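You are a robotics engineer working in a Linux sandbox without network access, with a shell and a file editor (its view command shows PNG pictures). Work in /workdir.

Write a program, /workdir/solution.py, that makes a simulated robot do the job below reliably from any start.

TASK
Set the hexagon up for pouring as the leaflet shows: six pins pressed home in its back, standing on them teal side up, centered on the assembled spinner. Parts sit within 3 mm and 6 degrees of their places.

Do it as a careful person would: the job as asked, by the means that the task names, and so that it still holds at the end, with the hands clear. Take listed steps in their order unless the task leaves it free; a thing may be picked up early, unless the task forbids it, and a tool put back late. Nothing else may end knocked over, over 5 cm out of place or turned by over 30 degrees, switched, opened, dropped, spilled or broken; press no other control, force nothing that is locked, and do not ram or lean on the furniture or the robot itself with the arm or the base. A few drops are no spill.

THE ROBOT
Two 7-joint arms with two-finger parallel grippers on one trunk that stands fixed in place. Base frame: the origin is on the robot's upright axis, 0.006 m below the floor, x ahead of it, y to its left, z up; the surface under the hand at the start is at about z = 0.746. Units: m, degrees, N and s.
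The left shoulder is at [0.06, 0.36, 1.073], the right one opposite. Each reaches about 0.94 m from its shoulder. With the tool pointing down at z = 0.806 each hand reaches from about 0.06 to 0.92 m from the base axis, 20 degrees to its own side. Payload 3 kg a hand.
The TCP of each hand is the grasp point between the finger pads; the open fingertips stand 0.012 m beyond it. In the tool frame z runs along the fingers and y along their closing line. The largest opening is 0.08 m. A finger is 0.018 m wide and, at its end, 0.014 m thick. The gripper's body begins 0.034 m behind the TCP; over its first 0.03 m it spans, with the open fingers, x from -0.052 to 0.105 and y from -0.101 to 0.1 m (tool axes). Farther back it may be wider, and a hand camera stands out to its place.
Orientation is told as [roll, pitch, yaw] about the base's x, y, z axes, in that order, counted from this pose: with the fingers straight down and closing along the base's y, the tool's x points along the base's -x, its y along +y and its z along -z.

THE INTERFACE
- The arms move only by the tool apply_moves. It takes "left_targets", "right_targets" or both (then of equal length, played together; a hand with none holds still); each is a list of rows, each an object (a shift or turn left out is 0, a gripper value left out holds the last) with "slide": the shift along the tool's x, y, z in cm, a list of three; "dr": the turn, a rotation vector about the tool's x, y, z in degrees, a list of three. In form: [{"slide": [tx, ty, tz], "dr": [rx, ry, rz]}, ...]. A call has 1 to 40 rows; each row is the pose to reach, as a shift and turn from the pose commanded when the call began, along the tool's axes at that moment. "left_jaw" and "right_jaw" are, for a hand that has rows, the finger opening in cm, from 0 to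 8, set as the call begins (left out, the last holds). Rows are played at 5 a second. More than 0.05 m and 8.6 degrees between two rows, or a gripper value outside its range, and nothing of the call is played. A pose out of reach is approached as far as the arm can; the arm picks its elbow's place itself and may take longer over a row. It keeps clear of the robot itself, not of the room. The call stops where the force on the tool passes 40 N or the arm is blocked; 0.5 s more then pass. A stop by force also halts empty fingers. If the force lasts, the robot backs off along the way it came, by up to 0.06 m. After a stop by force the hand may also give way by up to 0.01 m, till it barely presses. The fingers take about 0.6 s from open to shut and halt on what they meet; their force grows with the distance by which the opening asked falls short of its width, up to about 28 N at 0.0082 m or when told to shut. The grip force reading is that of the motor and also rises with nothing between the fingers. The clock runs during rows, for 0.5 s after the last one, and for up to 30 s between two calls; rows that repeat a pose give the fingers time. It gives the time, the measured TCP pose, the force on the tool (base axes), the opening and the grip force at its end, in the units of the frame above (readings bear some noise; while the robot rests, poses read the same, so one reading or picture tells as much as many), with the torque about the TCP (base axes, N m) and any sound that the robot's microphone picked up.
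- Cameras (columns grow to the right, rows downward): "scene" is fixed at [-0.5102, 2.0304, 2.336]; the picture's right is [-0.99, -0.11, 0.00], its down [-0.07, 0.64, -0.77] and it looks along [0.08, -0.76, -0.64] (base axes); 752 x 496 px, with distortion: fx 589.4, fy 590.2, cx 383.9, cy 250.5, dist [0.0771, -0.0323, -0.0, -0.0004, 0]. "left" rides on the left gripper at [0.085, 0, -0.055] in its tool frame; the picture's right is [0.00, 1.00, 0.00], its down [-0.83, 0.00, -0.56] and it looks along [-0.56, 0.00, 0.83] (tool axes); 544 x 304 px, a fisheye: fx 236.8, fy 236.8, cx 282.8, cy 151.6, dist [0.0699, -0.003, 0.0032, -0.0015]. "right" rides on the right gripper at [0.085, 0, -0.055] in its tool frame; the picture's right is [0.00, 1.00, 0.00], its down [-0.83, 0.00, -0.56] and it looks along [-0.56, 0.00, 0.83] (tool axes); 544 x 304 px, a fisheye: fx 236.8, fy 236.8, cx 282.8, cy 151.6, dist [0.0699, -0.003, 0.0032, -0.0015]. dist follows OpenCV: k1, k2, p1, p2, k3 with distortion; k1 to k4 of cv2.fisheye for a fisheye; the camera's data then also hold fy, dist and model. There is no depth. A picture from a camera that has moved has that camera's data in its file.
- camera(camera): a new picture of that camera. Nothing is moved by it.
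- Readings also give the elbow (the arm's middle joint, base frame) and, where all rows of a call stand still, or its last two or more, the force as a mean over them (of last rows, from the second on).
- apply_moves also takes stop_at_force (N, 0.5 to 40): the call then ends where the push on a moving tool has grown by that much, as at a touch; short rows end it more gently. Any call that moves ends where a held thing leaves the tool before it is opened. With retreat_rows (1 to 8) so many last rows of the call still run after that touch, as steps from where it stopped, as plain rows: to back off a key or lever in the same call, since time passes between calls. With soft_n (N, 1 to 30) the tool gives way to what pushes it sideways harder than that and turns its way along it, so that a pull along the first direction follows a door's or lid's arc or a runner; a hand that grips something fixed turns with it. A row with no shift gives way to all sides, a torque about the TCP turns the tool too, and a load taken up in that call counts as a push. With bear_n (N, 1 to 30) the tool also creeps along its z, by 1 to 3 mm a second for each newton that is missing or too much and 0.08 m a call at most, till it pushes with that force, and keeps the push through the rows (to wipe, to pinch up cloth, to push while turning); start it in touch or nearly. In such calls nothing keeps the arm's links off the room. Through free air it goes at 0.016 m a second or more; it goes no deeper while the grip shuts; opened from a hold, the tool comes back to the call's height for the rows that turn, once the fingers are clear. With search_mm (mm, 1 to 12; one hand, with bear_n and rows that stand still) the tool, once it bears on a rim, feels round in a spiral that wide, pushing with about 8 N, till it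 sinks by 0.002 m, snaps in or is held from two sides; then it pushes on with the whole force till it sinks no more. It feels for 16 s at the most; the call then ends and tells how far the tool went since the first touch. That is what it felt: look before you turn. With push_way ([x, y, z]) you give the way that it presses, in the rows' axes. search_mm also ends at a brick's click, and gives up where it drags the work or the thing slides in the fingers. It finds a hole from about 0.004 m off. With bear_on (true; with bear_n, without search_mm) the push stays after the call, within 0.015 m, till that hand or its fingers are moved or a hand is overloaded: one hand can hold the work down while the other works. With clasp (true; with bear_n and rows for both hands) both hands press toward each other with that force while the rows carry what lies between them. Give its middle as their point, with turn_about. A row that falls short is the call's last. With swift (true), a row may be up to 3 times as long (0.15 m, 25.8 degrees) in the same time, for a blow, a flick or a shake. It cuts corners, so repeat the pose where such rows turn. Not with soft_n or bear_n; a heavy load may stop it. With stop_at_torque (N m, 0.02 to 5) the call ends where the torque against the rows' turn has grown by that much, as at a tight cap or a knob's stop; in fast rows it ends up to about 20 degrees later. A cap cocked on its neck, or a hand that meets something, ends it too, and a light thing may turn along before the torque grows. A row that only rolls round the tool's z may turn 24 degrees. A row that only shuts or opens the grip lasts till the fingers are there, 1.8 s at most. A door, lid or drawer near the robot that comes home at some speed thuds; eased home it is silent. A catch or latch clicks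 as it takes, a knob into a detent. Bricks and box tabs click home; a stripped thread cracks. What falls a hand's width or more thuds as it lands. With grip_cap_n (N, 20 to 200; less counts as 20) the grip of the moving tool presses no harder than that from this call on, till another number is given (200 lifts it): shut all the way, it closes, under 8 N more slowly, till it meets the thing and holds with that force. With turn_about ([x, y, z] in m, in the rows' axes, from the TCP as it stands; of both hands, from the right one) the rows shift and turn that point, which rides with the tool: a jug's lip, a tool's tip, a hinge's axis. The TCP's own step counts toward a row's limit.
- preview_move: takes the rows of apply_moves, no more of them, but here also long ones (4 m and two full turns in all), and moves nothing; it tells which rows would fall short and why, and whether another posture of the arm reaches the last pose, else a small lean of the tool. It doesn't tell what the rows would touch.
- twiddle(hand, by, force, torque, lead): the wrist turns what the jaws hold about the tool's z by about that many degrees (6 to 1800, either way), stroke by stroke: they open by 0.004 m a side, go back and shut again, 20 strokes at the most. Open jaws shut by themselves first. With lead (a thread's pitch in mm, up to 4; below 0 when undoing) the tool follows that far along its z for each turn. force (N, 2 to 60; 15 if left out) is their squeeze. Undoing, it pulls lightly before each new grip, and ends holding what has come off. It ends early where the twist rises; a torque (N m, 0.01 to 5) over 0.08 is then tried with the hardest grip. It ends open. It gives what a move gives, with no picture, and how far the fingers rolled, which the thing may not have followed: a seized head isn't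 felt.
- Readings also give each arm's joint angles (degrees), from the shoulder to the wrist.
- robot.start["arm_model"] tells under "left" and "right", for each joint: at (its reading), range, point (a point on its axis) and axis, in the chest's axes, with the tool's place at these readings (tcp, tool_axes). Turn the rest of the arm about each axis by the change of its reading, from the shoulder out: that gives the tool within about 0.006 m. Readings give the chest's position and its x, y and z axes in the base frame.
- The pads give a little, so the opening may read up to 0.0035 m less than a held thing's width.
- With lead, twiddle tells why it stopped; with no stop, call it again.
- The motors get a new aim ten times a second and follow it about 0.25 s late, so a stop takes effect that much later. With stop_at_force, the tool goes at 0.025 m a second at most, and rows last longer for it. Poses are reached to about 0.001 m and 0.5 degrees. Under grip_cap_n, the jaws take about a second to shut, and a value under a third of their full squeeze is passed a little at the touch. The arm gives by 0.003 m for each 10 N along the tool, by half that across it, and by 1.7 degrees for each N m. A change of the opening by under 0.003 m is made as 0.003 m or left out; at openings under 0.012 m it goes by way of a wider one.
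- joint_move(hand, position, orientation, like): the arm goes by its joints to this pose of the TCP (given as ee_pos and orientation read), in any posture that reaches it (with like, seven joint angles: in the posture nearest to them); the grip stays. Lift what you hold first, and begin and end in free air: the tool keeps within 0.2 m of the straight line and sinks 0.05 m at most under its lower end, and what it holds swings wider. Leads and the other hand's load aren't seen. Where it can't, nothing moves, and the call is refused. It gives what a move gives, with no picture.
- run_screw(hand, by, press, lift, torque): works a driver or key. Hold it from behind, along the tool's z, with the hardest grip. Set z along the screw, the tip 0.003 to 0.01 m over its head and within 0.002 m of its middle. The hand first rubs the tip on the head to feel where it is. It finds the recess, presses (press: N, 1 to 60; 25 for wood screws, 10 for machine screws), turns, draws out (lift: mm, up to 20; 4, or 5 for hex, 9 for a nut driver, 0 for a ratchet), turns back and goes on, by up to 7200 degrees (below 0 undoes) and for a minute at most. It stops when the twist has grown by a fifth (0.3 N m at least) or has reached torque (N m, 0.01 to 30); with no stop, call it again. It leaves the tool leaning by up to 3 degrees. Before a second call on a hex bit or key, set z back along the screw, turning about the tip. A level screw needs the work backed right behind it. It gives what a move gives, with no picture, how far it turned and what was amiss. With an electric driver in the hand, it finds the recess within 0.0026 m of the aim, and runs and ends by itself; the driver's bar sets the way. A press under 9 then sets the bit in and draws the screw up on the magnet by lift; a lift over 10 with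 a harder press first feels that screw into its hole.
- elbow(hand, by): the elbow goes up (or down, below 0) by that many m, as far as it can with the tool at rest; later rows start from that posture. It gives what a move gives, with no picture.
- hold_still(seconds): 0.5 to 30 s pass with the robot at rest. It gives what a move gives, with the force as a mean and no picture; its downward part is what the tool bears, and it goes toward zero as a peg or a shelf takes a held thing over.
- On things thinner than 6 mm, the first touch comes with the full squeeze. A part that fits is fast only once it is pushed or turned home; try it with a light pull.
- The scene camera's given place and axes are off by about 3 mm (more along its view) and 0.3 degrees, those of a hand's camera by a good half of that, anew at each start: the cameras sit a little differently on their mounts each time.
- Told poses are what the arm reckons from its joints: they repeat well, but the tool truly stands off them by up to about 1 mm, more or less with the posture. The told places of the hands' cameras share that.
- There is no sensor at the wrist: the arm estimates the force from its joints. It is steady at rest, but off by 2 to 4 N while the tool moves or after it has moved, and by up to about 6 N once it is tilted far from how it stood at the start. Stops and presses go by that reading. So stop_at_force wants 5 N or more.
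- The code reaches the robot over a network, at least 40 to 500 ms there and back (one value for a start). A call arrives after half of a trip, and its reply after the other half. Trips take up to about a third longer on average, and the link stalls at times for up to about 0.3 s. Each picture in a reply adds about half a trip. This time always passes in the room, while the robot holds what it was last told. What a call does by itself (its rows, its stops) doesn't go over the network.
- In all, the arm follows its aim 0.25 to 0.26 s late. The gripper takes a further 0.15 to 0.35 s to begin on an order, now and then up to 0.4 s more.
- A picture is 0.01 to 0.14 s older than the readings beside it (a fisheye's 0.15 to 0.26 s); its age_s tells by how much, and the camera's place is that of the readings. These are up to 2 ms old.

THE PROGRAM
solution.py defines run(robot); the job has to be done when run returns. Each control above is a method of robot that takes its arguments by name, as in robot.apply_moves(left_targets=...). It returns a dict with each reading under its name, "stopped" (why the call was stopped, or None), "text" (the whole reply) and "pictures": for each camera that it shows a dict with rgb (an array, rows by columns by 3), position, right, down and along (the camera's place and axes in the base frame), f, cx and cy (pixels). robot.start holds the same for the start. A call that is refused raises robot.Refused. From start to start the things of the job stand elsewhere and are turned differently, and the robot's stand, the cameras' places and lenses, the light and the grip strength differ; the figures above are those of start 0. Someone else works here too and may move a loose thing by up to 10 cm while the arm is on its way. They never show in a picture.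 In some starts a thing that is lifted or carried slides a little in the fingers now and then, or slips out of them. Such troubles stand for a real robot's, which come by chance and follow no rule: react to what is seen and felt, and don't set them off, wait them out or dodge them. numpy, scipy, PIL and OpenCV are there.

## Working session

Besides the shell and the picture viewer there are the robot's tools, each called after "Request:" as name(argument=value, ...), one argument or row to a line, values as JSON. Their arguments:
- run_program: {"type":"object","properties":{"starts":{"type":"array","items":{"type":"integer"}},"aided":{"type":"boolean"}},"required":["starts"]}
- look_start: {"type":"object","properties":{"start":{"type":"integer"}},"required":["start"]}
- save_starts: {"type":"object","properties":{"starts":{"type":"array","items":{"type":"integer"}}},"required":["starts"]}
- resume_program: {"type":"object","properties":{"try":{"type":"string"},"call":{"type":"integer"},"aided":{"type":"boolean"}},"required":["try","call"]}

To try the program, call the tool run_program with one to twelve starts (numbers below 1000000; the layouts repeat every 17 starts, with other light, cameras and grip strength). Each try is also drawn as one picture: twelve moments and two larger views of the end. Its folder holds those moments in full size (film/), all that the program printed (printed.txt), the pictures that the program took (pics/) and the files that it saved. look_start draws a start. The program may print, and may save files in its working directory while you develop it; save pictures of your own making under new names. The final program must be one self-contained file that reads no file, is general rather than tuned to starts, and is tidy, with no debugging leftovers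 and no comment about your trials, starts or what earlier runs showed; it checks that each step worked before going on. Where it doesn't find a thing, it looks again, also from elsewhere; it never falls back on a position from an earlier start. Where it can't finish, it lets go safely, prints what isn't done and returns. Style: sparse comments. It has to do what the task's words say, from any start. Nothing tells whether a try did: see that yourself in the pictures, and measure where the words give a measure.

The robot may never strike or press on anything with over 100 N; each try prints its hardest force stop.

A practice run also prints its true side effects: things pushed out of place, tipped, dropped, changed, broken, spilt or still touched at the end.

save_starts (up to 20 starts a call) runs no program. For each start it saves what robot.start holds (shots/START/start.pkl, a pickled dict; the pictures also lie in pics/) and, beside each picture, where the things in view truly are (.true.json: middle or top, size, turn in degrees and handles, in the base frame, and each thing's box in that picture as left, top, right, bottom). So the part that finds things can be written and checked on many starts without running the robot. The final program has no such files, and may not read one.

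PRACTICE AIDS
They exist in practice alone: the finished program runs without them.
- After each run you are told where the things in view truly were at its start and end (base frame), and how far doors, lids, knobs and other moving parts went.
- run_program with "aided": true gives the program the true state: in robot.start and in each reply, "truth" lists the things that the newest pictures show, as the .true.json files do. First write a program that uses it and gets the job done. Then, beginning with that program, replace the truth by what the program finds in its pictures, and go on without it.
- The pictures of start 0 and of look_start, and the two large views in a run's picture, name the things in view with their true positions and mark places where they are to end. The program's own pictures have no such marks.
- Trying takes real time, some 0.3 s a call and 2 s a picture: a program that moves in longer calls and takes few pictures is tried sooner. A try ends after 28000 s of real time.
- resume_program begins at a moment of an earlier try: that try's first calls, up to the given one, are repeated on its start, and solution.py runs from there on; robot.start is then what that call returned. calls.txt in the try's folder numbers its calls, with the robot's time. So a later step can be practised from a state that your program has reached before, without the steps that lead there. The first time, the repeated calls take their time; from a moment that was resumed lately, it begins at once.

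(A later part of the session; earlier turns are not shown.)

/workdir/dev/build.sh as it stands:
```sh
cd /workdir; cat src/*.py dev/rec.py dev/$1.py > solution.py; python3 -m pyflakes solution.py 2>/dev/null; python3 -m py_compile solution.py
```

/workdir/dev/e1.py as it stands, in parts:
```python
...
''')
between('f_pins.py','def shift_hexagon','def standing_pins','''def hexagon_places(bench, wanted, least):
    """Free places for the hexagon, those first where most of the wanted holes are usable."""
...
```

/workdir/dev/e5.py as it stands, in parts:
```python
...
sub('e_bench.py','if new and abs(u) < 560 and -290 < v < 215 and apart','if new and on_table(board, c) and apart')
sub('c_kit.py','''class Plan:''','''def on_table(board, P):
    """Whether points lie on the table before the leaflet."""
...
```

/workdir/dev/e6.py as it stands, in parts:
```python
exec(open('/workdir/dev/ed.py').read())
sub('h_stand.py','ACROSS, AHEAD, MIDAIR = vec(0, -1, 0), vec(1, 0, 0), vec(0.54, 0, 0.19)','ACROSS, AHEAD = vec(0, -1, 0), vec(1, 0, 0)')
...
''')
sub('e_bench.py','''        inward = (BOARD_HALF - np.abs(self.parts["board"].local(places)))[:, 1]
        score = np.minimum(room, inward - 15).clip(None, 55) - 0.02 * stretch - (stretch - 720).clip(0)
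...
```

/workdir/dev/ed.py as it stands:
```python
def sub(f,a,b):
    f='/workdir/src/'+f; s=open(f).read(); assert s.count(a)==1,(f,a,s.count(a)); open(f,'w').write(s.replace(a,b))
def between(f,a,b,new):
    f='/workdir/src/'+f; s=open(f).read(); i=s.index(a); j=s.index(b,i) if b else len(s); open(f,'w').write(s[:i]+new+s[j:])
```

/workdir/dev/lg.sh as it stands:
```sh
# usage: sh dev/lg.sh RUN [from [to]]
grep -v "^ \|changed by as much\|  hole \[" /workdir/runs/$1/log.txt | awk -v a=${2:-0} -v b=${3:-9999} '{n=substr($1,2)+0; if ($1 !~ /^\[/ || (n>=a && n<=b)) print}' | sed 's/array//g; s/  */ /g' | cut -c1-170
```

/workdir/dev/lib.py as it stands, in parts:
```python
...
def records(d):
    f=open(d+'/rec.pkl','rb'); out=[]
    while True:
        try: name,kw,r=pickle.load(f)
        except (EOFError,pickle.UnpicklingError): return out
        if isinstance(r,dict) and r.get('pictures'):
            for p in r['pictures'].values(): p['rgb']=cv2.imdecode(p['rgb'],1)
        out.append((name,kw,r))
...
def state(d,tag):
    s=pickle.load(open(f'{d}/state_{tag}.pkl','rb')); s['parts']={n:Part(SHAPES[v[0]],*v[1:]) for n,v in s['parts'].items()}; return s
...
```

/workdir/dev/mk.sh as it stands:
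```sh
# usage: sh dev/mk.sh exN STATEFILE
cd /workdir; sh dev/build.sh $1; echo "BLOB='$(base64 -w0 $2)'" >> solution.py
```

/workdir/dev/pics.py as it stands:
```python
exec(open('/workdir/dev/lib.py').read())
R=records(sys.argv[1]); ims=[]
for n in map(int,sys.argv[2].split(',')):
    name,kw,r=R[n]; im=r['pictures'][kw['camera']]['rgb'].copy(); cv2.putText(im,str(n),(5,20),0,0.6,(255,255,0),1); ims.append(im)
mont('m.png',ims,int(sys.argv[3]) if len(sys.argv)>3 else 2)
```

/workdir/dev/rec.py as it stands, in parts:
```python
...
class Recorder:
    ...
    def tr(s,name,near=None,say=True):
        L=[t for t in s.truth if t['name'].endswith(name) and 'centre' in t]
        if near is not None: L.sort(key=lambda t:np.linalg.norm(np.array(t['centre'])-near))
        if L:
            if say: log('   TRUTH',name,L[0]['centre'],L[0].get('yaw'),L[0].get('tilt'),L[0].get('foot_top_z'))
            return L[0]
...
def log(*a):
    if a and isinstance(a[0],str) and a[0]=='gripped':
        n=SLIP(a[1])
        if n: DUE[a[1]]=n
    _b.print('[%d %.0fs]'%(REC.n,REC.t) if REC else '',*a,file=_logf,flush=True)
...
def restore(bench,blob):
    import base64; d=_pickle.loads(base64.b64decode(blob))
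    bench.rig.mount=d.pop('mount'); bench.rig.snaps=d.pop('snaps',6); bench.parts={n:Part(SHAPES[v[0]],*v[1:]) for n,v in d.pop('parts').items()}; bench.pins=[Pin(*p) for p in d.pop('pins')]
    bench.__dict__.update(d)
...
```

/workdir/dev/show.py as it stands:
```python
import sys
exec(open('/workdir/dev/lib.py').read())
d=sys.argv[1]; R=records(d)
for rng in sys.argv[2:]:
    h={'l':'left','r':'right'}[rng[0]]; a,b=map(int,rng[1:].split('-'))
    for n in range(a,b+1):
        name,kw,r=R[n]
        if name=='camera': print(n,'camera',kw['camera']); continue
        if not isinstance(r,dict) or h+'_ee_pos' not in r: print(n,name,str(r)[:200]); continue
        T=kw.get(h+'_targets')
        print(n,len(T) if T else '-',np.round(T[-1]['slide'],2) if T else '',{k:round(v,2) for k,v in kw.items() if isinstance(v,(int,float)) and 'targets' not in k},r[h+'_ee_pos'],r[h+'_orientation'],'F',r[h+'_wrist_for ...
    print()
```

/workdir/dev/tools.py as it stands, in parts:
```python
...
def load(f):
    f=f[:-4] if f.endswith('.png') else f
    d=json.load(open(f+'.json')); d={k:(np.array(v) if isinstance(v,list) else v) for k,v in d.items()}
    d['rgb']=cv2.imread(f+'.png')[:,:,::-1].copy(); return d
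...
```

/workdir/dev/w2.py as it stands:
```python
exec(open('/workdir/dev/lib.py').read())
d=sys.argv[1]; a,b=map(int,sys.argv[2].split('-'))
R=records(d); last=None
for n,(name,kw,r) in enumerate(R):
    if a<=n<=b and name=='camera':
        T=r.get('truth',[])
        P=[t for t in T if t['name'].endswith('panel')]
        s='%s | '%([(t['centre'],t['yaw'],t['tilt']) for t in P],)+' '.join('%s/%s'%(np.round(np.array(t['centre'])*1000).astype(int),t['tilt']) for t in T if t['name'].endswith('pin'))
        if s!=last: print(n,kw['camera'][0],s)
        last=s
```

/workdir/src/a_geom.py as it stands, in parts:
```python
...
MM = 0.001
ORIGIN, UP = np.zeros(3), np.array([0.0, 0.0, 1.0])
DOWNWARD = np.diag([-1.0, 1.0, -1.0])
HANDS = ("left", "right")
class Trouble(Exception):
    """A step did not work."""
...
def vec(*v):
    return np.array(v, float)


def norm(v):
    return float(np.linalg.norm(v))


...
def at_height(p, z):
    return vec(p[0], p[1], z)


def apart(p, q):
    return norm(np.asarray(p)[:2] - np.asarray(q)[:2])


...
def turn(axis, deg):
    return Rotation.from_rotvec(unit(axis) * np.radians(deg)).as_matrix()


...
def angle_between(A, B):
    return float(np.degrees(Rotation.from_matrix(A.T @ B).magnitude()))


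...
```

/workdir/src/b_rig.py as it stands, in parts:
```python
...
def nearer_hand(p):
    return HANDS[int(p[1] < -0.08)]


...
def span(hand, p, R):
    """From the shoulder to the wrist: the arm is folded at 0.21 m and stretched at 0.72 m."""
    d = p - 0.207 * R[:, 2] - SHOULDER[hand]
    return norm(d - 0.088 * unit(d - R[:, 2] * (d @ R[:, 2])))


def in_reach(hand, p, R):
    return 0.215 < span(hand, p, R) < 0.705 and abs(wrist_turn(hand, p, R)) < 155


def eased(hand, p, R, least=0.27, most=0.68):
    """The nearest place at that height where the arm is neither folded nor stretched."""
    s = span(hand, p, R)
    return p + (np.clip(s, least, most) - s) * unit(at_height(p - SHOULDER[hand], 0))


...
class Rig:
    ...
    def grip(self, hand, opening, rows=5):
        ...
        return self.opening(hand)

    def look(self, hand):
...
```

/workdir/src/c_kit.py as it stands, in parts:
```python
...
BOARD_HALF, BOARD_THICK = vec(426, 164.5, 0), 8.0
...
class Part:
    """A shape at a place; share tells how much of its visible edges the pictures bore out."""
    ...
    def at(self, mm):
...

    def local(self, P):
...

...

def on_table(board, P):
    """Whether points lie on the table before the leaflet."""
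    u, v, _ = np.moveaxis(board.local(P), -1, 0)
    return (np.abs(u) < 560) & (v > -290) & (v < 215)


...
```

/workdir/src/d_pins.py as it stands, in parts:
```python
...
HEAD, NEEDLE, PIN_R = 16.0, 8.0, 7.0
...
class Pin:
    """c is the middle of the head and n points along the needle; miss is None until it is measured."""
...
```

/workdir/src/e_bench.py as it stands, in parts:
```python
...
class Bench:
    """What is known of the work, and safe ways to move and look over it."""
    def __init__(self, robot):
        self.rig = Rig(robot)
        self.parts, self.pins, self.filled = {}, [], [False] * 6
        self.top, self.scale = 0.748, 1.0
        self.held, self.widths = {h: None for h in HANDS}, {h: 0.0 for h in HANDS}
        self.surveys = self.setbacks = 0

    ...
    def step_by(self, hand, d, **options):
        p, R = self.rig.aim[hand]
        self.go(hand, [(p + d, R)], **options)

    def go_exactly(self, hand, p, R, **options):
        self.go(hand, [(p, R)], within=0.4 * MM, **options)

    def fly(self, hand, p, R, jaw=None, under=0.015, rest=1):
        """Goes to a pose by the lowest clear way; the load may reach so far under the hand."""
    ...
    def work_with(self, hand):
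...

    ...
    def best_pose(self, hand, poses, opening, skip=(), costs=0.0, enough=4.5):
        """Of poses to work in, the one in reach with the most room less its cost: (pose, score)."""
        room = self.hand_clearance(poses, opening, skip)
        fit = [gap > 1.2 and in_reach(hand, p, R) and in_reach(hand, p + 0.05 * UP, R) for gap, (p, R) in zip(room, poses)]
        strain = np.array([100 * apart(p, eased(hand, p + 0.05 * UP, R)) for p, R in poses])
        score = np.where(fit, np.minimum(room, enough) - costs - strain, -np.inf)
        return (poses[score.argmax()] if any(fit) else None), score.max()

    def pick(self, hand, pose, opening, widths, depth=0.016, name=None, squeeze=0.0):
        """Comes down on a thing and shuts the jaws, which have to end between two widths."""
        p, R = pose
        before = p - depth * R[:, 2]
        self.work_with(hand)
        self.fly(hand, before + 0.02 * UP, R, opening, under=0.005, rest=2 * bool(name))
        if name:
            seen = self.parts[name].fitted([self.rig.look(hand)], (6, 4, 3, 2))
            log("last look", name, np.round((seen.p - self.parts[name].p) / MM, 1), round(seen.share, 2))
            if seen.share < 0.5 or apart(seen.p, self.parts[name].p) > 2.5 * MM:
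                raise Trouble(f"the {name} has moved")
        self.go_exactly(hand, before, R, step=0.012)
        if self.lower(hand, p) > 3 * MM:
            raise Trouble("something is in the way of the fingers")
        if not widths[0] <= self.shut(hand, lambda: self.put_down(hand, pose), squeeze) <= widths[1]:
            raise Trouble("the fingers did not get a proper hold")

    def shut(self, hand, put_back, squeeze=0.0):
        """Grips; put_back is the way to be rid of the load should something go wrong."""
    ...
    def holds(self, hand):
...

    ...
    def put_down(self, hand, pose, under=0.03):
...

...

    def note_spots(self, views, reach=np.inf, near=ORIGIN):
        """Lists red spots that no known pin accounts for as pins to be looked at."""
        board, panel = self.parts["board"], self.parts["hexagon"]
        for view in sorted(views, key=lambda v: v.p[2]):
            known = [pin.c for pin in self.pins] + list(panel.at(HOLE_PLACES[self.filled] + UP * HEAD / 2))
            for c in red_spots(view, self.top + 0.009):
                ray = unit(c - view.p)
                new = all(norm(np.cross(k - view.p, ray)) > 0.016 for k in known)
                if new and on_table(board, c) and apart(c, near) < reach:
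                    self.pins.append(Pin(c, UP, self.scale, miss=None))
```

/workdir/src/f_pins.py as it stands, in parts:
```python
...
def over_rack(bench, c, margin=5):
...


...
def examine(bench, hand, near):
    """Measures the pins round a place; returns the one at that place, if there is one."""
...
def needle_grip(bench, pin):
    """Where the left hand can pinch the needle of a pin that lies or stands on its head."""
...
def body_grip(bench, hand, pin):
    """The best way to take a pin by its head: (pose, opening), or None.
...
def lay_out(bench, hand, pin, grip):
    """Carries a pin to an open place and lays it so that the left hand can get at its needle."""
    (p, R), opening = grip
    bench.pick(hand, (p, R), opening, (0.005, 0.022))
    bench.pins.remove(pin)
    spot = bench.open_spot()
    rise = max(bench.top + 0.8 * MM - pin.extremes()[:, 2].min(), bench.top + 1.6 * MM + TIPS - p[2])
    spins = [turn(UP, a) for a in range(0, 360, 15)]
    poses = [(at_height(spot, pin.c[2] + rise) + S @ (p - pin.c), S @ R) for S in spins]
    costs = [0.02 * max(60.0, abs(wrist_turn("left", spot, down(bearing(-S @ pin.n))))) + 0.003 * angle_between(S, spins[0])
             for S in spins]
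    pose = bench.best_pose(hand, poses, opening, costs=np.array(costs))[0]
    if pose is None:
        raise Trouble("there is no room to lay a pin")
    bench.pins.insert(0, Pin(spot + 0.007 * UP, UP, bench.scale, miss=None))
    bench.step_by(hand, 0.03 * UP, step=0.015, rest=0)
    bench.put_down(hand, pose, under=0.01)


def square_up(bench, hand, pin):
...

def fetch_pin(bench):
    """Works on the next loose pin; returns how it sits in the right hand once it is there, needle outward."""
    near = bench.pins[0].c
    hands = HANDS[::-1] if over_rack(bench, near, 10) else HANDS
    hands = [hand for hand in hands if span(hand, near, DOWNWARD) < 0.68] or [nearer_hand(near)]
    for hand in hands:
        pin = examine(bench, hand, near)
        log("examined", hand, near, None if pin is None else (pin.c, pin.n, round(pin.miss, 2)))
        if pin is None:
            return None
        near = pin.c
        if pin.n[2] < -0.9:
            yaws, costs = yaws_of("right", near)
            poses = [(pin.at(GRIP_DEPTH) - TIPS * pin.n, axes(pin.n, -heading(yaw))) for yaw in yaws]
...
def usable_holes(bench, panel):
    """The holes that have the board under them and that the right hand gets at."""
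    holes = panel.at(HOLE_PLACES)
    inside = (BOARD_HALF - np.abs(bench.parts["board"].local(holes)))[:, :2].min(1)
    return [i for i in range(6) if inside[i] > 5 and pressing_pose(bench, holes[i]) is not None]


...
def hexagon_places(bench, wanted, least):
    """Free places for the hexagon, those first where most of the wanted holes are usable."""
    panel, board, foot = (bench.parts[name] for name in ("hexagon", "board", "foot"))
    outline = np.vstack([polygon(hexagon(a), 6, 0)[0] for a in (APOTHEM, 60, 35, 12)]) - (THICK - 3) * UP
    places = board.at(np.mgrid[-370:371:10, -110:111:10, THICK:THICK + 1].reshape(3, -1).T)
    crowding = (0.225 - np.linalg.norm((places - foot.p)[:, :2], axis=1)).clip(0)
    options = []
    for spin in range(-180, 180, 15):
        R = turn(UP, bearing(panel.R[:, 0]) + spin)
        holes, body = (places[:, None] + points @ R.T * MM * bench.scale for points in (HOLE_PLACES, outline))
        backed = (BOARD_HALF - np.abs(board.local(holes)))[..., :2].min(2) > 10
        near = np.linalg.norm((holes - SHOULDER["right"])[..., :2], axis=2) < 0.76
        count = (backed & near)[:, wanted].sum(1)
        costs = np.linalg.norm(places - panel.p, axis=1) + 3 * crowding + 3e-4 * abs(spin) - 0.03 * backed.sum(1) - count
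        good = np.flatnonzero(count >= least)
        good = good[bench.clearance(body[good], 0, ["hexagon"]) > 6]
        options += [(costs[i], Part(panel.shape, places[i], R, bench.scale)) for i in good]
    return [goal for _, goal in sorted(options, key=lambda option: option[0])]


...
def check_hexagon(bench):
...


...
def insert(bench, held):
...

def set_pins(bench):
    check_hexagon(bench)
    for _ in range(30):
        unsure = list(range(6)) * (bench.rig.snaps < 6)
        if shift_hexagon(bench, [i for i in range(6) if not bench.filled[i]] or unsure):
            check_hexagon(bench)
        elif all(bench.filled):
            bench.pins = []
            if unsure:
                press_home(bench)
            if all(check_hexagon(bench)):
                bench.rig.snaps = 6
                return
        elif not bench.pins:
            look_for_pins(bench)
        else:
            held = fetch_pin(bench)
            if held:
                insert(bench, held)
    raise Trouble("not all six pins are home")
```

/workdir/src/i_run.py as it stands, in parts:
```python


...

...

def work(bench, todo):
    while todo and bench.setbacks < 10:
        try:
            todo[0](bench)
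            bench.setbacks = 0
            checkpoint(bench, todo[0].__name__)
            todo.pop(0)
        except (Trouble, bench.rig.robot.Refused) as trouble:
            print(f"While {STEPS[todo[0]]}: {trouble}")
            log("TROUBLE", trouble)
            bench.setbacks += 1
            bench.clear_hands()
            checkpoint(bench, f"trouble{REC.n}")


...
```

```bash
cd /workdir && sh dev/lg.sh 043_start352 0 520 | grep -v "hover\|short\|push\|stopped: stopped in row.*comm"
```

```text
[27 52s] CHECKPOINT survey
[31 67s] refind hexagon [ 0.1 0.1 -0.3] 0.0 0.99
[31 67s] shift [ 0.647 -0.3843 0.7705] [ 0.6444 -0.3796 0.7707] 30 5 6 [0, 1, 2, 3, 4, 5]
[33 70s] last look hexagon [0.4 0.5 0.5] 1.0
[37 76s] gripped right 0.017
[46 92s] refind hexagon [ 0.4 -0.5 -0.2] 0.0 0.97
[50 96s] examined right [ 0.6605 -0.2389 0.7629] (([ 0.6613, -0.2361, 0.7609]), ([-0.9422, -0.335 , 0. ]), 0.02)
[55 104s] gripped right 0.0127
[67 128s] examined left [0.6371 0.0685 0.7609] (([0.6337, 0.0678, 0.761 ]), ([-0.9875, 0.1574, 0. ]), 0.01)
[72 136s] gripped left 0.0003
[83 154s] CHECKPOINT trouble83
[87 160s] refind hexagon [ 0.2 -0.2 -0.2] 0.0 0.98
[91 165s] examined right [ 0.5276 -0.269 0.7629] (([ 0.5229, -0.2691, 0.7609]), ([-0.1476, -0.989 , 0. ]), 0.02)
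[95 174s] gripped right 0.013
[107 200s] examined left [0.6371 0.0685 0.7609] (([0.6375, 0.0702, 0.761 ]), ([0.6888, 0.725 , 0. ]), 0.28)
[111 208s] TROUBLE something is in the way of the fingers
[116 218s] CHECKPOINT trouble116
[120 225s] refind hexagon [-0.2 0.1 -0.1] 0.0 0.98
[124 229s] examined right [ 0.4577 -0.3261 0.7629] (([ 0.4438, -0.3241, 0.7609]), ([0.8785, 0.4778, 0. ]), 0.02)
[129 238s] gripped right 0.0115
[140 261s] examined left [ 0.5776 -0.1419 0.7609] (([ 0.5814, -0.1416, 0.7609]), ([0.9735, 0.2286, 0. ]), 0.01)
[145 269s] gripped left 0.0003
[153 285s] handover [ 0.3 -1. -0.4] [-0.01 -0. 1. ] 0.06
[157 291s] gripped right 0.0125
[182 334s] examined left [0.482 0.1379 0.7629] (([0.4797, 0.1421, 0.754 ]), ([0., 0., 1.]), 0.03)
[187 342s] gripped left 0.0005
[195 360s] handover [ 0.9 -1.3 1.2] [ 0.08 -0.02 1. ] 0.03
[199 367s] gripped right 0.0125
[226 420s] examined left [ 0.5183 -0.2401 0.7609] (([ 0.5189, -0.2395, 0.7609]), ([-0.9733, -0.2297, 0. ]), 0.01)
[231 428s] gripped left 0.0125
[241 443s] examined left [ 0.5776 -0.1419 0.7609] (([ 0.5763, -0.1418, 0.7609]), ([-0.8379, 0.5458, 0. ]), 0.01)
[246 455s] gripped left 0.0003
[254 470s] handover [ 0.4 -0.8 1. ] [-0. 0.01 1. ] 0.05
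[258 476s] gripped right 0.0123
[281 519s] examined left [0.6375 0.0702 0.761 ] (([0.6376, 0.0705, 0.7662]), ([0.6922, 0.7204, 0.0439]), 0.29)
[286 530s] gripped left 0.0
[294 545s] TROUBLE the pin is not in the left hand
[306 573s] CHECKPOINT trouble306
[310 580s] refind hexagon [ 0.1 1.5 -0.4] 0.0 0.96
[314 584s] examined right [ 0.4728 -0.3308 0.7741] (([ 0.4735, -0.3308, 0.7741]), ([-0., -0., -1.]), 0.01)
[319 594s] gripped right 0.0112
[325 603s] CHECKPOINT trouble325
[329 610s] refind hexagon [-0.1 -0.8 0.5] 0.0 0.96
[349 644s] examined right [ 0.5447 -0.5247 0.7629] (([ 0.549 , -0.5302, 0.7526]), ([ 0.7499, -0.6616, 0. ]), 0.01)
[353 652s] gripped right 0.0127
[364 676s] examined left [ 0.5776 -0.1419 0.7609] (([ 0.5786, -0.1416, 0.7609]), ([0.8435, 0.5371, 0. ]), 0.02)
[369 684s] gripped left 0.0003
[377 699s] handover [ 0.5 -0.4 -0.6] [ 0.04 -0.01 1. ] 0.06
[381 705s] gripped right 0.012
[405 749s] examined left [0.7032 0.1281 0.7629] (([0.7034, 0.1309, 0.761 ]), ([-0.9405, -0.3397, 0. ]), 0.02)
[410 761s] gripped left 0.0003
[418 777s] handover [-0.2 -0.5 1.2] [0. 0. 1.] 0.07
[422 784s] gripped right 0.0118
[448 830s] examined left [0.6331 0.0652 0.7629] (([0.6325, 0.065 , 0.7622]), ([0., 0., 1.]), 0.01)
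[453 839s] gripped left 0.0
[456 845s] text: heard: thud
[465 863s] CHECKPOINT trouble465
[469 870s] refind hexagon [-0.4 -0.8 -0.6] 0.0 0.95
[474 882s] examined left [0.8005 0.0989 0.7629] None
[478 885s] examined left [0.7719 0.1176 0.7629] None
[482 893s] examined left [0.6453 0.0855 0.7629] (([0.643 , 0.0846, 0.761 ]), ([ 0.0095, -1. , 0. ]), 0.01)
[487 902s] gripped left 0.0127
[497 922s] examined left [0.6371 0.0685 0.7609] (([0.6365, 0.0671, 0.761 ]), ([-0.9603, 0.2789, 0. ]), 0.01)
[502 930s] gripped left 0.0003
[510 946s] handover [-0.2 -0.8 0.6] [0.07 0.01 1. ] 0.26
[513 951s] gripped right 0.0123
```

```bash
cd /workdir && python3 dev/w2.py runs/043_start132 0-47; python3 dev/show.py runs/043_start132 r30-38 | cut -c1-150; python3 - <<'E'
exec(open('/workdir/dev/lib.py').read())
s=state('runs/043_start132','survey'); print(s['parts']['board'].local(vec(0.485,-0.061,0.756)))
R=records('runs/043_start132')
for n in (36,37,38): print(R[n][2]['text'][-300:])
E
python3 dev/pics.py runs/043_start132 5,29,31,33
```

```text
4 l [([0.732, -0.05, 0.758], -1.0, 0)] | [447  85 748]/92 [519  52 756]/92 [485 -61 756]/92 [ 502 -106  756]/92 [ 537 -144  765]/0 [ 571 -164  756]/92
44 r [([0.689, -0.102, 0.758], -1.0, 0)] | [447  85 748]/92 [519  51 756]/92 [763  13   8]/92 [ 501 -107  756]/92 [ 537 -144  765]/0 [ 570 -165  756]/92
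30 23 [3.03 1.78 0.55] {'right_jaw': 8.0} [0.73, -0.0322, 0.9101] [0.1, 10.1, 84.6] F [0.0, -0.6, 1.8] op 0.0799 0.0  
31 camera right
32 9 [-3.26  6.35 10.13] {'right_jaw': 3.8} [0.6681, -0.0123, 0.8044] [0.3, 0.1, 59.3] F [-0.3, 0.1, 0.6] op 0.0377 0.1  
33 camera right
34 4 [ 0. -0.  2.] {} [0.6676, -0.0125, 0.7847] [0.3, 0.1, 59.3] F [0.5, -0.8, 0.6] op 0.0377 0.0  
35 2 [-0.06 -0.02  0.06] {} [0.6683, -0.0119, 0.7837] [-0.3, -0.2, 59.3] F [0.0, 0.3, 0.0] op 0.0377 0.1  
36 6 [-0.   0.   1.6] {'stop_at_force': 8} [0.6687, -0.0118, 0.7677] [-0.3, -0.2, 59.3] F [0.3, -1.5, 0.8] op 0.0377 0.0  
37 5 [0. 0. 0.] {'right_jaw': 1.1} [0.6686, -0.0118, 0.7678] [-0.4, -0.2, 59.2] F [0.5, -1.8, 0.2] op 0.0183 25.7  
38 16 [ 6.65  1.13 -1.27] {} [0.625, -0.0635, 0.7798] [-0.5, -0.1, 59.3] F [-0.2, -0.8, 1.5] op 0.016 31.7  

[ 229.997 -162.753    7.074]
377
right_gripper_force: 0.0
right_joint angles: [12.8, 53.4, 20.4, 87.2, -24.2, 43.5, -16.1]
right_elbow: [0.3462, -0.2658, 1.1988]
right joints allow a turn about the tool's z of: [170.0, -210.0]
chest position: [0.0001, -0.0, 1.0731]
chest axes: [[1.0, 0.0, 0.0], [0.0, 1.0, 0.0], [0.0, 0.0, 1.0]]
er_force: 25.7
right_joint angles: [12.8, 53.4, 20.4, 87.2, -24.2, 43.5, -16.0]
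right_elbow: [0.346, -0.2659, 1.2]
right joints allow a turn about the tool's z of: [170.0, -210.0]
chest position: [0.0001, -0.0, 1.0731]
chest axes: [[1.0, 0.0, 0.0], [0.0, 1.0, 0.0], [0.0, 0.0, 1.0]]
heard: thud, thud
_force: 31.7
right_joint angles: [8.0, 42.9, 20.4, 105.1, -24.4, 35.9, -16.0]
right_elbow: [0.3249, -0.294, 1.252]
right joints allow a turn about the tool's z of: [180.0, -210.0]
chest position: [0.0002, -0.0, 1.0731]
chest axes: [[1.0, 0.0, 0.0], [0.0, 1.0, 0.0], [0.0, 0.0, 1.0]]
heard: thud, thud
```

View /workdir/m.png

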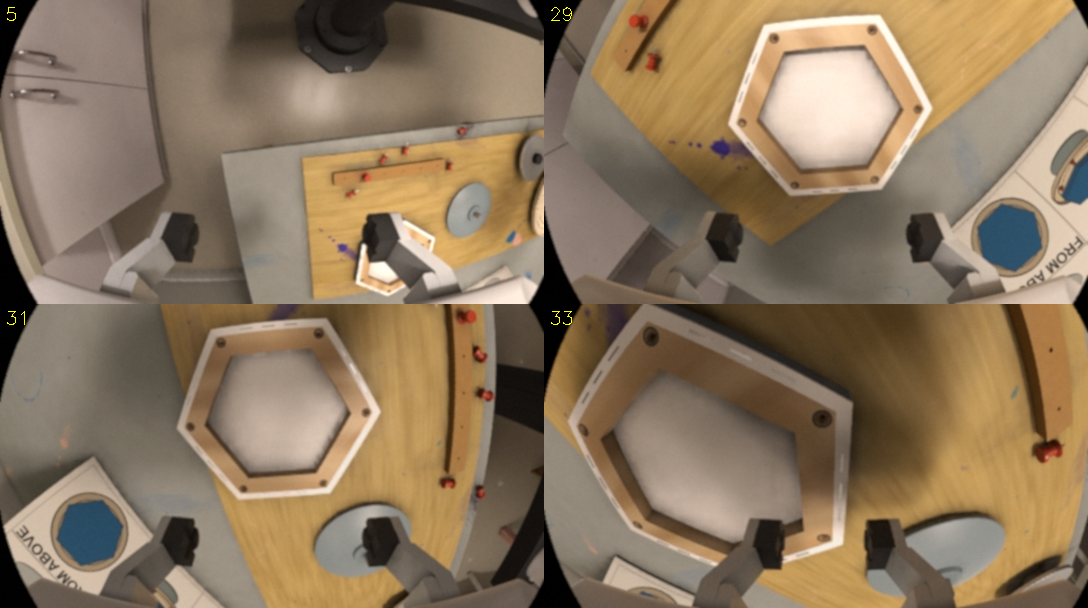

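```bash
cd /workdir && ls -d runs/*start13 runs/*start30 runs/*start47; cat > dev/creep.py <<'E'
exec(open('/workdir/dev/lib.py').read())
def recs(d):
    f=open(d+'/rec.pkl','rb'); out=[]
    while True:
        try: out.append(pickle.load(f))
        except Exception: return out
for d in sys.argv[1:]:
    if not os.path.exists(d+'/rec.pkl'): continue
    R=recs(d); T0=R[0][2].get('truth',[]); B=[t for t in T0 if t['name'].endswith('board')]
    if not B: continue
    B=Part(None,vec(*B[0]['centre']),turn(UP,B[0]['yaw']),1)
    P0=[t for t in T0 if t['name'].endswith('pin')]; print(d,int(d.split('start')[1])%17)
    for p in P0:
        c=vec(*p['centre']); hist=[(0,c)]; t=0; lastt=0
        for name,kw,r in R:
            if not isinstance(r,dict): continue
            t=r.get('time',t)
            if name=='camera':
                Q=[vec(*q['centre']) for q in r.get('truth',[]) if q['name'].endswith('pin')]
                Q=[q for q in Q if norm(q-hist[-1][1])<0.004]
                if Q:
                    lastt=t
                    if norm(Q[0]-hist[-1][1])>1e-5: hist.append((t,Q[0]))
        print('   ',np.round(B.local(c)[:2]),p.get('tilt'),'until %.0f'%lastt,' '.join('%.0f:%s'%(t,np.round(B.local(q)-B.local(c),1)[:2]) for t,q in hist[1:][-3:]))
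E
python3 dev/creep.py runs/*start13 runs/*start30 runs/043_start132 runs/043_start352 runs/043_start338 runs/039_start49
```

```text
runs/014_start30
runs/031_start47
runs/014_start30 13
    [  87. -189.] 92 until 5 
    [ 127. -121.] 92 until 5 
    [ 236. -167.] 92 until 5 
    [ 282. -154.] 92 until 5 
    [ 324. -124.] 0 until 5 
    [347. -92.] 92 until 5 
runs/043_start132 13
    [  87. -189.] 92 until 227 
    [ 127. -121.] 92 until 307 95:[ 1.  -0.1]
    [ 236. -167.] 92 until 75 
    [ 282. -154.] 92 until 444 95:[ 0.9 -1.1] 304:[ 1.  -0.1]
    [ 324. -124.] 0 until 402 
    [347. -92.] 92 until 112 95:[ 0.9 -1.1]
runs/043_start352 12
    [-143. -183.] 180 until 334 
    [208.  47.] 92 until 96 88:[-0.9 -1.1]
    [232. -95.] 92 until 420 88:[-2.  -0.3]
    [262. -80.] 92 until 165 88:[ 0.1 -1. ]
    [ 325. -122.] 0 until 584 
    [ 321. -148.] 92 until 229 88:[-0.9 -1.1]
runs/043_start338 15
    [ -73. -193.] 92 until 399 
    [  10. -129.] 92 until 324 121:[0.1 1. ]
    [ 254. -135.] 92 until 212 121:[0.1 1. ]
    [ 285. -149.] 92 until 598 121:[0.1 1. ] 574:[0.2 2. ]
    [ 333. -136.] 92 until 93 
    [403. -66.] 92 until 500 121:[0.2 2. ] 419:[-0.8  2.1]
runs/039_start49 15
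    [ -73. -193.] 92 until 244 
    [  10. -129.] 92 until 164 
    [ 254. -135.] 92 until 353 350:[0.1 1. ]
    [ 285. -149.] 92 until 584 
    [ 333. -136.] 92 until 467 162:[0.1 1. ]
    [403. -66.] 92 until 83 ls: cannot access 'runs/*start13': No such file or directory
```

```bash
cd /workdir && cat > dev/ex20.py <<'E'

def show(tag):
    REC.camera(camera='scene'); T=REC.truth
    log(tag,[(t['centre'],t['yaw']) for t in T if t['name'].endswith(('pin','board'))])
def run(robot):
    global REC
    REC=Recorder(robot); bench=Bench(REC); restore(bench,BLOB)
    try:
        show('start')
        c=vec(0.485,-0.061,0.756)
        pin=examine(bench,'left',c); log(pin.c,pin.n,pin.miss,bench.parts['board'].local(pin.c)); REC.tr('pin',c)
        for i in range(4):
            r=REC.hold_still(seconds=30); bench.rig.look('left'); REC.tr('pin',c)
    except Exception: log(_tb.format_exc())
E
sh dev/mk.sh ex20 runs/043_start132/state_survey.pkl
```

```text
(no output)
```

Request:
resume_program(
  try="043_start132",
  call=27,
  aided=true,
)

```text
start 132: the program ran to its end; ended at 194 s after 15 calls; force stops 0; side effects: none; picture: runs/044_start132/film.png
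truly, at the start (base frame, m): spinner foot middle [0.632, 0.137, 0.77], turned -84.0 degrees; small turntable disc middle [0.506, 0.333, 0.771], turned -84.0 degrees; round drip platter middle [0.633, 0.502, 0.771], turned -84.0 degrees; small hexagon panel middle [0.732, -0.05, 0.758], turned -1.0 degrees; jumbo pin middle [0.447, 0.085, 0.748], turned -156.0 degrees; jumbo pin middle [0.519, 0.052, 0.756], turned -7.0 degrees; jumbo pin middle [0.485, -0.061, 0.756], turned -15.0 degrees; jumbo pin middle [0.502, -0.106, 0.756], turned -33.0 degrees; jumbo pin middle [0.537, -0.144, 0.765], turned 96.0 degrees; jumbo pin middle [0.571, -0.164, 0.756], turned -60.0 degrees; spinner kit board middle [0.626, 0.191, 0.756], turned -84.0 degrees
truly, at the end (base frame, m): spinner foot middle [0.632, 0.137, 0.77], turned -84.0 degrees; small turntable disc middle [0.506, 0.333, 0.771], turned -84.0 degrees; round drip platter middle [0.633, 0.502, 0.771], turned -84.0 degrees; small hexagon panel middle [0.732, -0.05, 0.758], turned -1.0 degrees; jumbo pin middle [0.447, 0.085, 0.748], turned -156.0 degrees; jumbo pin middle [0.519, 0.052, 0.756], turned -7.0 degrees; jumbo pin middle [0.485, -0.061, 0.756], turned -15.0 degrees; jumbo pin middle [0.502, -0.106, 0.756], turned -33.0 degrees; jumbo pin middle [0.537, -0.144, 0.765], turned 96.0 degrees; jumbo pin middle [0.571, -0.164, 0.756], turned -60.0 degrees; spinner kit board middle [0.626, 0.191, 0.756], turned -84.0 degrees
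```

```bash
cd /workdir && d=$(ls -d runs/* | tail -1); echo $d; cat $d/log.txt; ls $d/pics
```

```text
runs/044_start132
[1 0s] start [([0.447, 0.085, 0.748], -156.0), ([0.519, 0.052, 0.756], -7.0), ([0.485, -0.061, 0.756], -15.0), ([0.502, -0.106, 0.756], -33.0), ([0.537, -0.144, 0.765], 96.0), ([0.571, -0.164, 0.756], -60.0), ([0.626, 0.191, 0.756], -84.0)]
[7 70s] [ 0.4902 -0.0622  0.7557] [-0.9681  0.2506  0.    ] 0.017196073541601017 [ 231.7015 -157.8943    6.799 ]
[7 70s]    TRUTH pin [0.485, -0.061, 0.756] -15.0 92 [0.749, 0.764]
[9 102s]    TRUTH pin [0.485, -0.061, 0.756] -15.0 92 [0.749, 0.764]
[11 132s]    TRUTH pin [0.485, -0.061, 0.756] -15.0 92 [0.749, 0.764]
[13 163s]    TRUTH pin [0.485, -0.061, 0.756] -15.0 92 [0.749, 0.764]
[15 194s]    TRUTH pin [0.485, -0.061, 0.756] -15.0 92 [0.749, 0.764]
035_right.json
035_right.png
036_scene.json
036_scene.png
042_left.json
042_left.png
044_left.json
044_left.png
047_left.json
047_left.png
050_left.json
050_left.png
053_left.json
053_left.png
056_left.json
056_left.png
```

```bash
cd /workdir && cat > dev/ex20.py <<'E'

def show(tag):
    REC.camera(camera='scene'); T=REC.truth
    log(tag,[(t['centre'],t['yaw']) for t in T if t['name'].endswith(('pin','board'))])
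def run(robot):
    global REC
    REC=Recorder(robot); bench=Bench(REC); restore(bench,BLOB)
    try:
        c=vec(0.485,-0.061,0.756)
        pin=examine(bench,'left',c); log(pin.c,pin.n,pin.miss,bench.parts['board'].local(pin.c)); REC.tr('pin',c)
        (p,R),op=body_grip(bench,'left',pin); log(p,R[:,1],op,needle_grip(bench,pin))
        bench.fly('left',p+0.036*UP,R,op); bench.rig.look('left'); REC.tr('pin',c)
        for h in (0.016,0.008,0):
            bench.go_exactly('left',p+h*UP,R,step=0.005); bench.rig.look('left'); REC.tr('pin',c)
        show('down')
        log(bench.rig.grip('left',0)); bench.rig.look('left'); REC.tr('pin',c); show('gripped')
        bench.step_by('left',0.03*UP); show('lifted')
        REC.hold_still(seconds=10); show('later')
    except Exception: log(_tb.format_exc())
E
sh dev/mk.sh ex20 runs/043_start132/state_survey.pkl
```

```text
(no output)
```

Request:
resume_program(
  try="043_start132",
  call=27,
  aided=true,
)

```text
start 132: the program ran to its end; ended at 97 s after 25 calls; force stops 0; side effects: spin pin2 is still touched; picture: runs/045_start132/film.png
truly, at the start (base frame, m): spinner foot middle [0.632, 0.137, 0.77], turned -84.0 degrees; small turntable disc middle [0.506, 0.333, 0.771], turned -84.0 degrees; round drip platter middle [0.633, 0.502, 0.771], turned -84.0 degrees; small hexagon panel middle [0.732, -0.05, 0.758], turned -1.0 degrees; jumbo pin middle [0.447, 0.085, 0.748], turned -156.0 degrees; jumbo pin middle [0.519, 0.052, 0.756], turned -7.0 degrees; jumbo pin middle [0.485, -0.061, 0.756], turned -15.0 degrees; jumbo pin middle [0.502, -0.106, 0.756], turned -33.0 degrees; jumbo pin middle [0.537, -0.144, 0.765], turned 96.0 degrees; jumbo pin middle [0.571, -0.164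, 0.756], turned -60.0 degrees; spinner kit board middle [0.626, 0.191, 0.756], turned -84.0 degrees
truly, at the end (base frame, m): spinner foot middle [0.632, 0.137, 0.77], turned -84.0 degrees; small turntable disc middle [0.506, 0.333, 0.771], turned -84.0 degrees; round drip platter middle [0.633, 0.502, 0.771], turned -84.0 degrees; small hexagon panel middle [0.732, -0.05, 0.758], turned -1.0 degrees; jumbo pin middle [0.447, 0.085, 0.748], turned -156.0 degrees; jumbo pin middle [0.519, 0.051, 0.756], turned -87.0 degrees; jumbo pin middle [0.486, -0.06, 0.787], turned -10.0 degrees; jumbo pin middle [0.501, -0.107, 0.756], turned -113.0 degrees; jumbo pin middle [0.537, -0.144, 0.765], turned 96.0 degrees; jumbo pin middle [0.57, -0.165, 0.756], turned -140.0 degrees; spinner kit board middle [0.626, 0.191, 0.756], turned -84.0 degrees
```

```bash
cd /workdir && d=$(ls -d runs/* | tail -1); echo $d; cat $d/log.txt
```

```text
runs/045_start132
[6 70s] [ 0.4902 -0.0623  0.7557] [-0.9675  0.2527  0.    ] 0.01626648904387488 [ 231.7711 -157.8486    6.7993]
[6 70s]    TRUTH pin [0.485, -0.061, 0.756] -15.0 92 [0.749, 0.764]
[6 70s] [ 0.4902 -0.0623  0.7625] [0.2527 0.9675 0.    ] 0.01938791638548325 (array([ 0.472 , -0.0575,  0.7623]), array([[-0.9675,  0.2527, -0.    ],
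       [ 0.2527,  0.9675, -0.    ],
       [ 0.    , -0.    , -1.    ]]))
[8 73s]    TRUTH pin [0.485, -0.061, 0.756] -15.0 92 [0.749, 0.764]
[11 76s]    TRUTH pin [0.485, -0.061, 0.756] -15.0 92 [0.749, 0.764]
[14 79s]    TRUTH pin [0.485, -0.061, 0.756] -15.0 92 [0.749, 0.764]
[17 82s]    TRUTH pin [0.485, -0.061, 0.756] -15.0 92 [0.749, 0.764]
[18 82s] down [([0.447, 0.085, 0.748], -156.0), ([0.519, 0.052, 0.756], -7.0), ([0.485, -0.061, 0.756], -15.0), ([0.502, -0.106, 0.756], -33.0), ([0.537, -0.144, 0.765], 96.0), ([0.571, -0.164, 0.756], -60.0), ([0.626, 0.191, 0.756], -84.0)]
[19 84s] 0.0127
[20 84s]    TRUTH pin [0.485, -0.061, 0.756] -6.0 92 [0.749, 0.764]
[21 84s] gripped [([0.447, 0.085, 0.748], -156.0), ([0.519, 0.051, 0.756], -87.0), ([0.485, -0.061, 0.756], -6.0), ([0.501, -0.107, 0.756], -113.0), ([0.537, -0.144, 0.765], 96.0), ([0.57, -0.165, 0.756], -140.0), ([0.626, 0.191, 0.756], -84.0)]
[23 86s] lifted [([0.447, 0.085, 0.748], -156.0), ([0.519, 0.051, 0.756], -87.0), ([0.486, -0.06, 0.787], -10.0), ([0.501, -0.107, 0.756], -113.0), ([0.537, -0.144, 0.765], 96.0), ([0.57, -0.165, 0.756], -140.0), ([0.626, 0.191, 0.756], -84.0)]
[25 97s] later [([0.447, 0.085, 0.748], -156.0), ([0.519, 0.051, 0.756], -87.0), ([0.486, -0.06, 0.787], -10.0), ([0.501, -0.107, 0.756], -113.0), ([0.537, -0.144, 0.765], 96.0), ([0.57, -0.165, 0.756], -140.0), ([0.626, 0.191, 0.756], -84.0)]
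```

```bash
cd /workdir && cat > /tmp/e.py <<'E'
exec(open('/workdir/dev/ed.py').read())
sub('e_bench.py','''        self.parts, self.pins, self.filled = {}, [], [False] * 6
''','''        self.parts, self.pins, self.filled, self.failed_grips = {}, [], [False] * 6, []
''')
sub('e_bench.py','''        fit = [gap > 1.2 and in_reach(hand, p, R) and in_reach(hand, p + 0.05 * UP, R) for gap, (p, R) in zip(room, poses)]
        strain = np.array([100 * apart(p, eased(hand, p + 0.05 * UP, R)) for p, R in poses])
        score = np.where(fit, np.minimum(room, enough) - costs - strain, -np.inf)
''','''        failures = vec(*(sum(norm(p - q) < 0.004 and angle_between(R, Q) < 10 for q, Q in self.failed_grips) for p, R in poses))
        fit = (room > 1.2) & (failures < 2) & [in_reach(hand, p, R) and in_reach(hand, p + 0.05 * UP, R) for p, R in poses]
        strain = np.array([100 * apart(p, eased(hand, p + 0.05 * UP, R)) for p, R in poses])
        score = np.where(fit, np.minimum(room, enough) - costs - strain - 3 * failures, -np.inf)
''')
sub('e_bench.py','''        self.work_with(hand)
        self.fly(hand, before + 0.02 * UP''','''        self.work_with(hand)
        self.failed_grips.append(pose)
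        self.fly(hand, before + 0.02 * UP''')
sub('e_bench.py','''            raise Trouble("the fingers did not get a proper hold")
''','''            raise Trouble("the fingers did not get a proper hold")
        self.failed_grips.pop()
''')
sub('e_bench.py','''        p, R = self.rig.aim[hand]
        if self.holds(hand):
            self.put_down(hand, (at_height(p, self.top), R)) if right_here else self.held[hand]()
        self.held[hand] = None
        p, R = self.rig.aim[hand]
''','''        (p, R), put_back = self.rig.aim[hand], self.held[hand]
        if self.holds(hand):
            self.put_down(hand, (at_height(p, self.top), R)) if right_here else put_back()
        self.held[hand] = None
        p, R = self.rig.aim[hand]
        if put_back and not all(self.filled):
            self.expect_pin(p)
''')
sub('e_bench.py','''    def note_spots(self''','''    def expect_pin(self, p):
        self.pins.insert(0, Pin(at_height(p, self.top + PIN_R * MM), UP, self.scale, miss=None))

    def note_spots(self''')
sub('f_pins.py','''    bench.pins.insert(0, Pin(spot + 0.007 * UP, UP, bench.scale, miss=None))
    bench.step_by(hand, 0.03 * UP, step=0.015, rest=0)
    bench.put_down(hand, pose, under=0.01)
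''','''    bench.step_by(hand, 0.03 * UP, step=0.015, rest=0)
    bench.put_down(hand, pose, under=0.01)
    bench.expect_pin(spot)
''')
sub('f_pins.py','''def fetch_pin(bench):''','''def hands_for(bench, c):
    hands = HANDS[::-1] if over_rack(bench, c, 10) else HANDS
    return [hand for hand in hands if span(hand, c, DOWNWARD) < 0.68] or [nearer_hand(c)]


def secure_pins(bench):
    """Takes pins away from the board's edge, where the least jolt would roll them off."""
    board = bench.parts["board"]
    for c in sorted((pin.c for pin in bench.pins), key=lambda c: abs(inside_board(board, c) - 5)):
        hand = hands_for(bench, c)[0]
        pin = examine(bench, hand, c) if abs(inside_board(board, c) - 5) < 11 else None
        if pin: log("brink", inside_board(board, c), inside_board(board, pin.c))
        grip = pin and -1 < inside_board(board, pin.c) < 11 and body_grip(bench, hand, pin)
        if grip:
            lay_out(bench, hand, pin, grip)


def fetch_pin(bench):''')
sub('f_pins.py','''    hands = HANDS[::-1] if over_rack(bench, near, 10) else HANDS
    hands = [hand for hand in hands if span(hand, near, DOWNWARD) < 0.68] or [nearer_hand(near)]
''','''    hands = hands_for(bench, near)
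''')
sub('c_kit.py','''def on_table(board, P):''','''def inside_board(board, P):
    """How far points are from the board's edge, in mm."""
    return (BOARD_HALF - np.abs(board.local(P)))[..., :2].min(-1)


def on_table(board, P):''')
sub('f_pins.py','''    inside = (BOARD_HALF - np.abs(bench.parts["board"].local(holes)))[:, :2].min(1)
''','''    inside = inside_board(bench.parts["board"], holes)
''')
sub('f_pins.py','''(BOARD_HALF - np.abs(board.local(holes)))[..., :2].min(2) > 10''','''inside_board(board, holes) > 10''')
sub('f_pins.py','''def set_pins(bench):
    check_hexagon(bench)
''','''def set_pins(bench):
    if not any(bench.filled):
        secure_pins(bench)
    check_hexagon(bench)
''')
sub('i_run.py','bench.setbacks < 10','bench.setbacks < 14')
E
python3 /tmp/e.py; sh dev/build.sh full; python3 - <<'E'
exec(open('/workdir/dev/lib.py').read())
import json
for s in range(17):
    T=[]
    for c in ('scene','left','right'):
        f=f'/workdir/shots/{s}/pics/000_{c}.true.json'
        if os.path.exists(f):
            J=json.load(open(f)); T+=J if isinstance(J,list) else J.get('things',[])
    B=[t for t in T if t['name'].endswith('board')][0]; b=Part(None,vec(*B['centre']),turn(UP,B['yaw']),max(B['size'])/0.852)
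    P={tuple(t['centre']) for t in T if t['name'].endswith('pin')}
    print(s,sorted(round(float(inside_board(b,vec(*p)))) for p in P))
E
```

```text
0 [-11, -7, 14, 21, 44, 66]
1 [-12, 15, 27, 72, 87, 88]
2 [18, 44, 44, 44, 69, 136]
3 [-21, 6, 17, 43, 89, 99]
4 [6, 10, 25, 63, 72, 89]
5 [6, 44, 44, 59, 79, 92]
6 [26, 42, 43, 68, 75, 91]
7 [10, 12, 34, 41, 67, 84]
8 [3, 10, 23, 32, 66, 92]
9 [-14, 11, 57, 68, 82, 139]
10 [-13, 10, 68, 70, 74, 112]
11 [-18, 16, 43, 50, 67, 86]
12 [-13, 21, 46, 73, 86, 118]
13 [-19, 3, 15, 44, 47, 75]
14 [-1, 23, 42, 46, 85, 98]
15 [-35, 8, 11, 25, 25, 31]
16 [11, 13, 41, 44, 88, 151]
```

```bash
cd /workdir && cat > /tmp/e.py <<'E'
exec(open('/workdir/dev/ed.py').read())
sub('f_pins.py','''        grip = pin and -1 < inside_board(board, pin.c) < 11 and body_grip(bench, hand, pin)
''','''        on_edge = pin and pin.c[2] > bench.top + 4 * MM and min(inside_board(board, pin.at(a)) for a in (2, 15)) < 6
        grip = on_edge and body_grip(bench, hand, pin)
''')
E
python3 /tmp/e.py; sh dev/build.sh full
```

```text
(no output)
```

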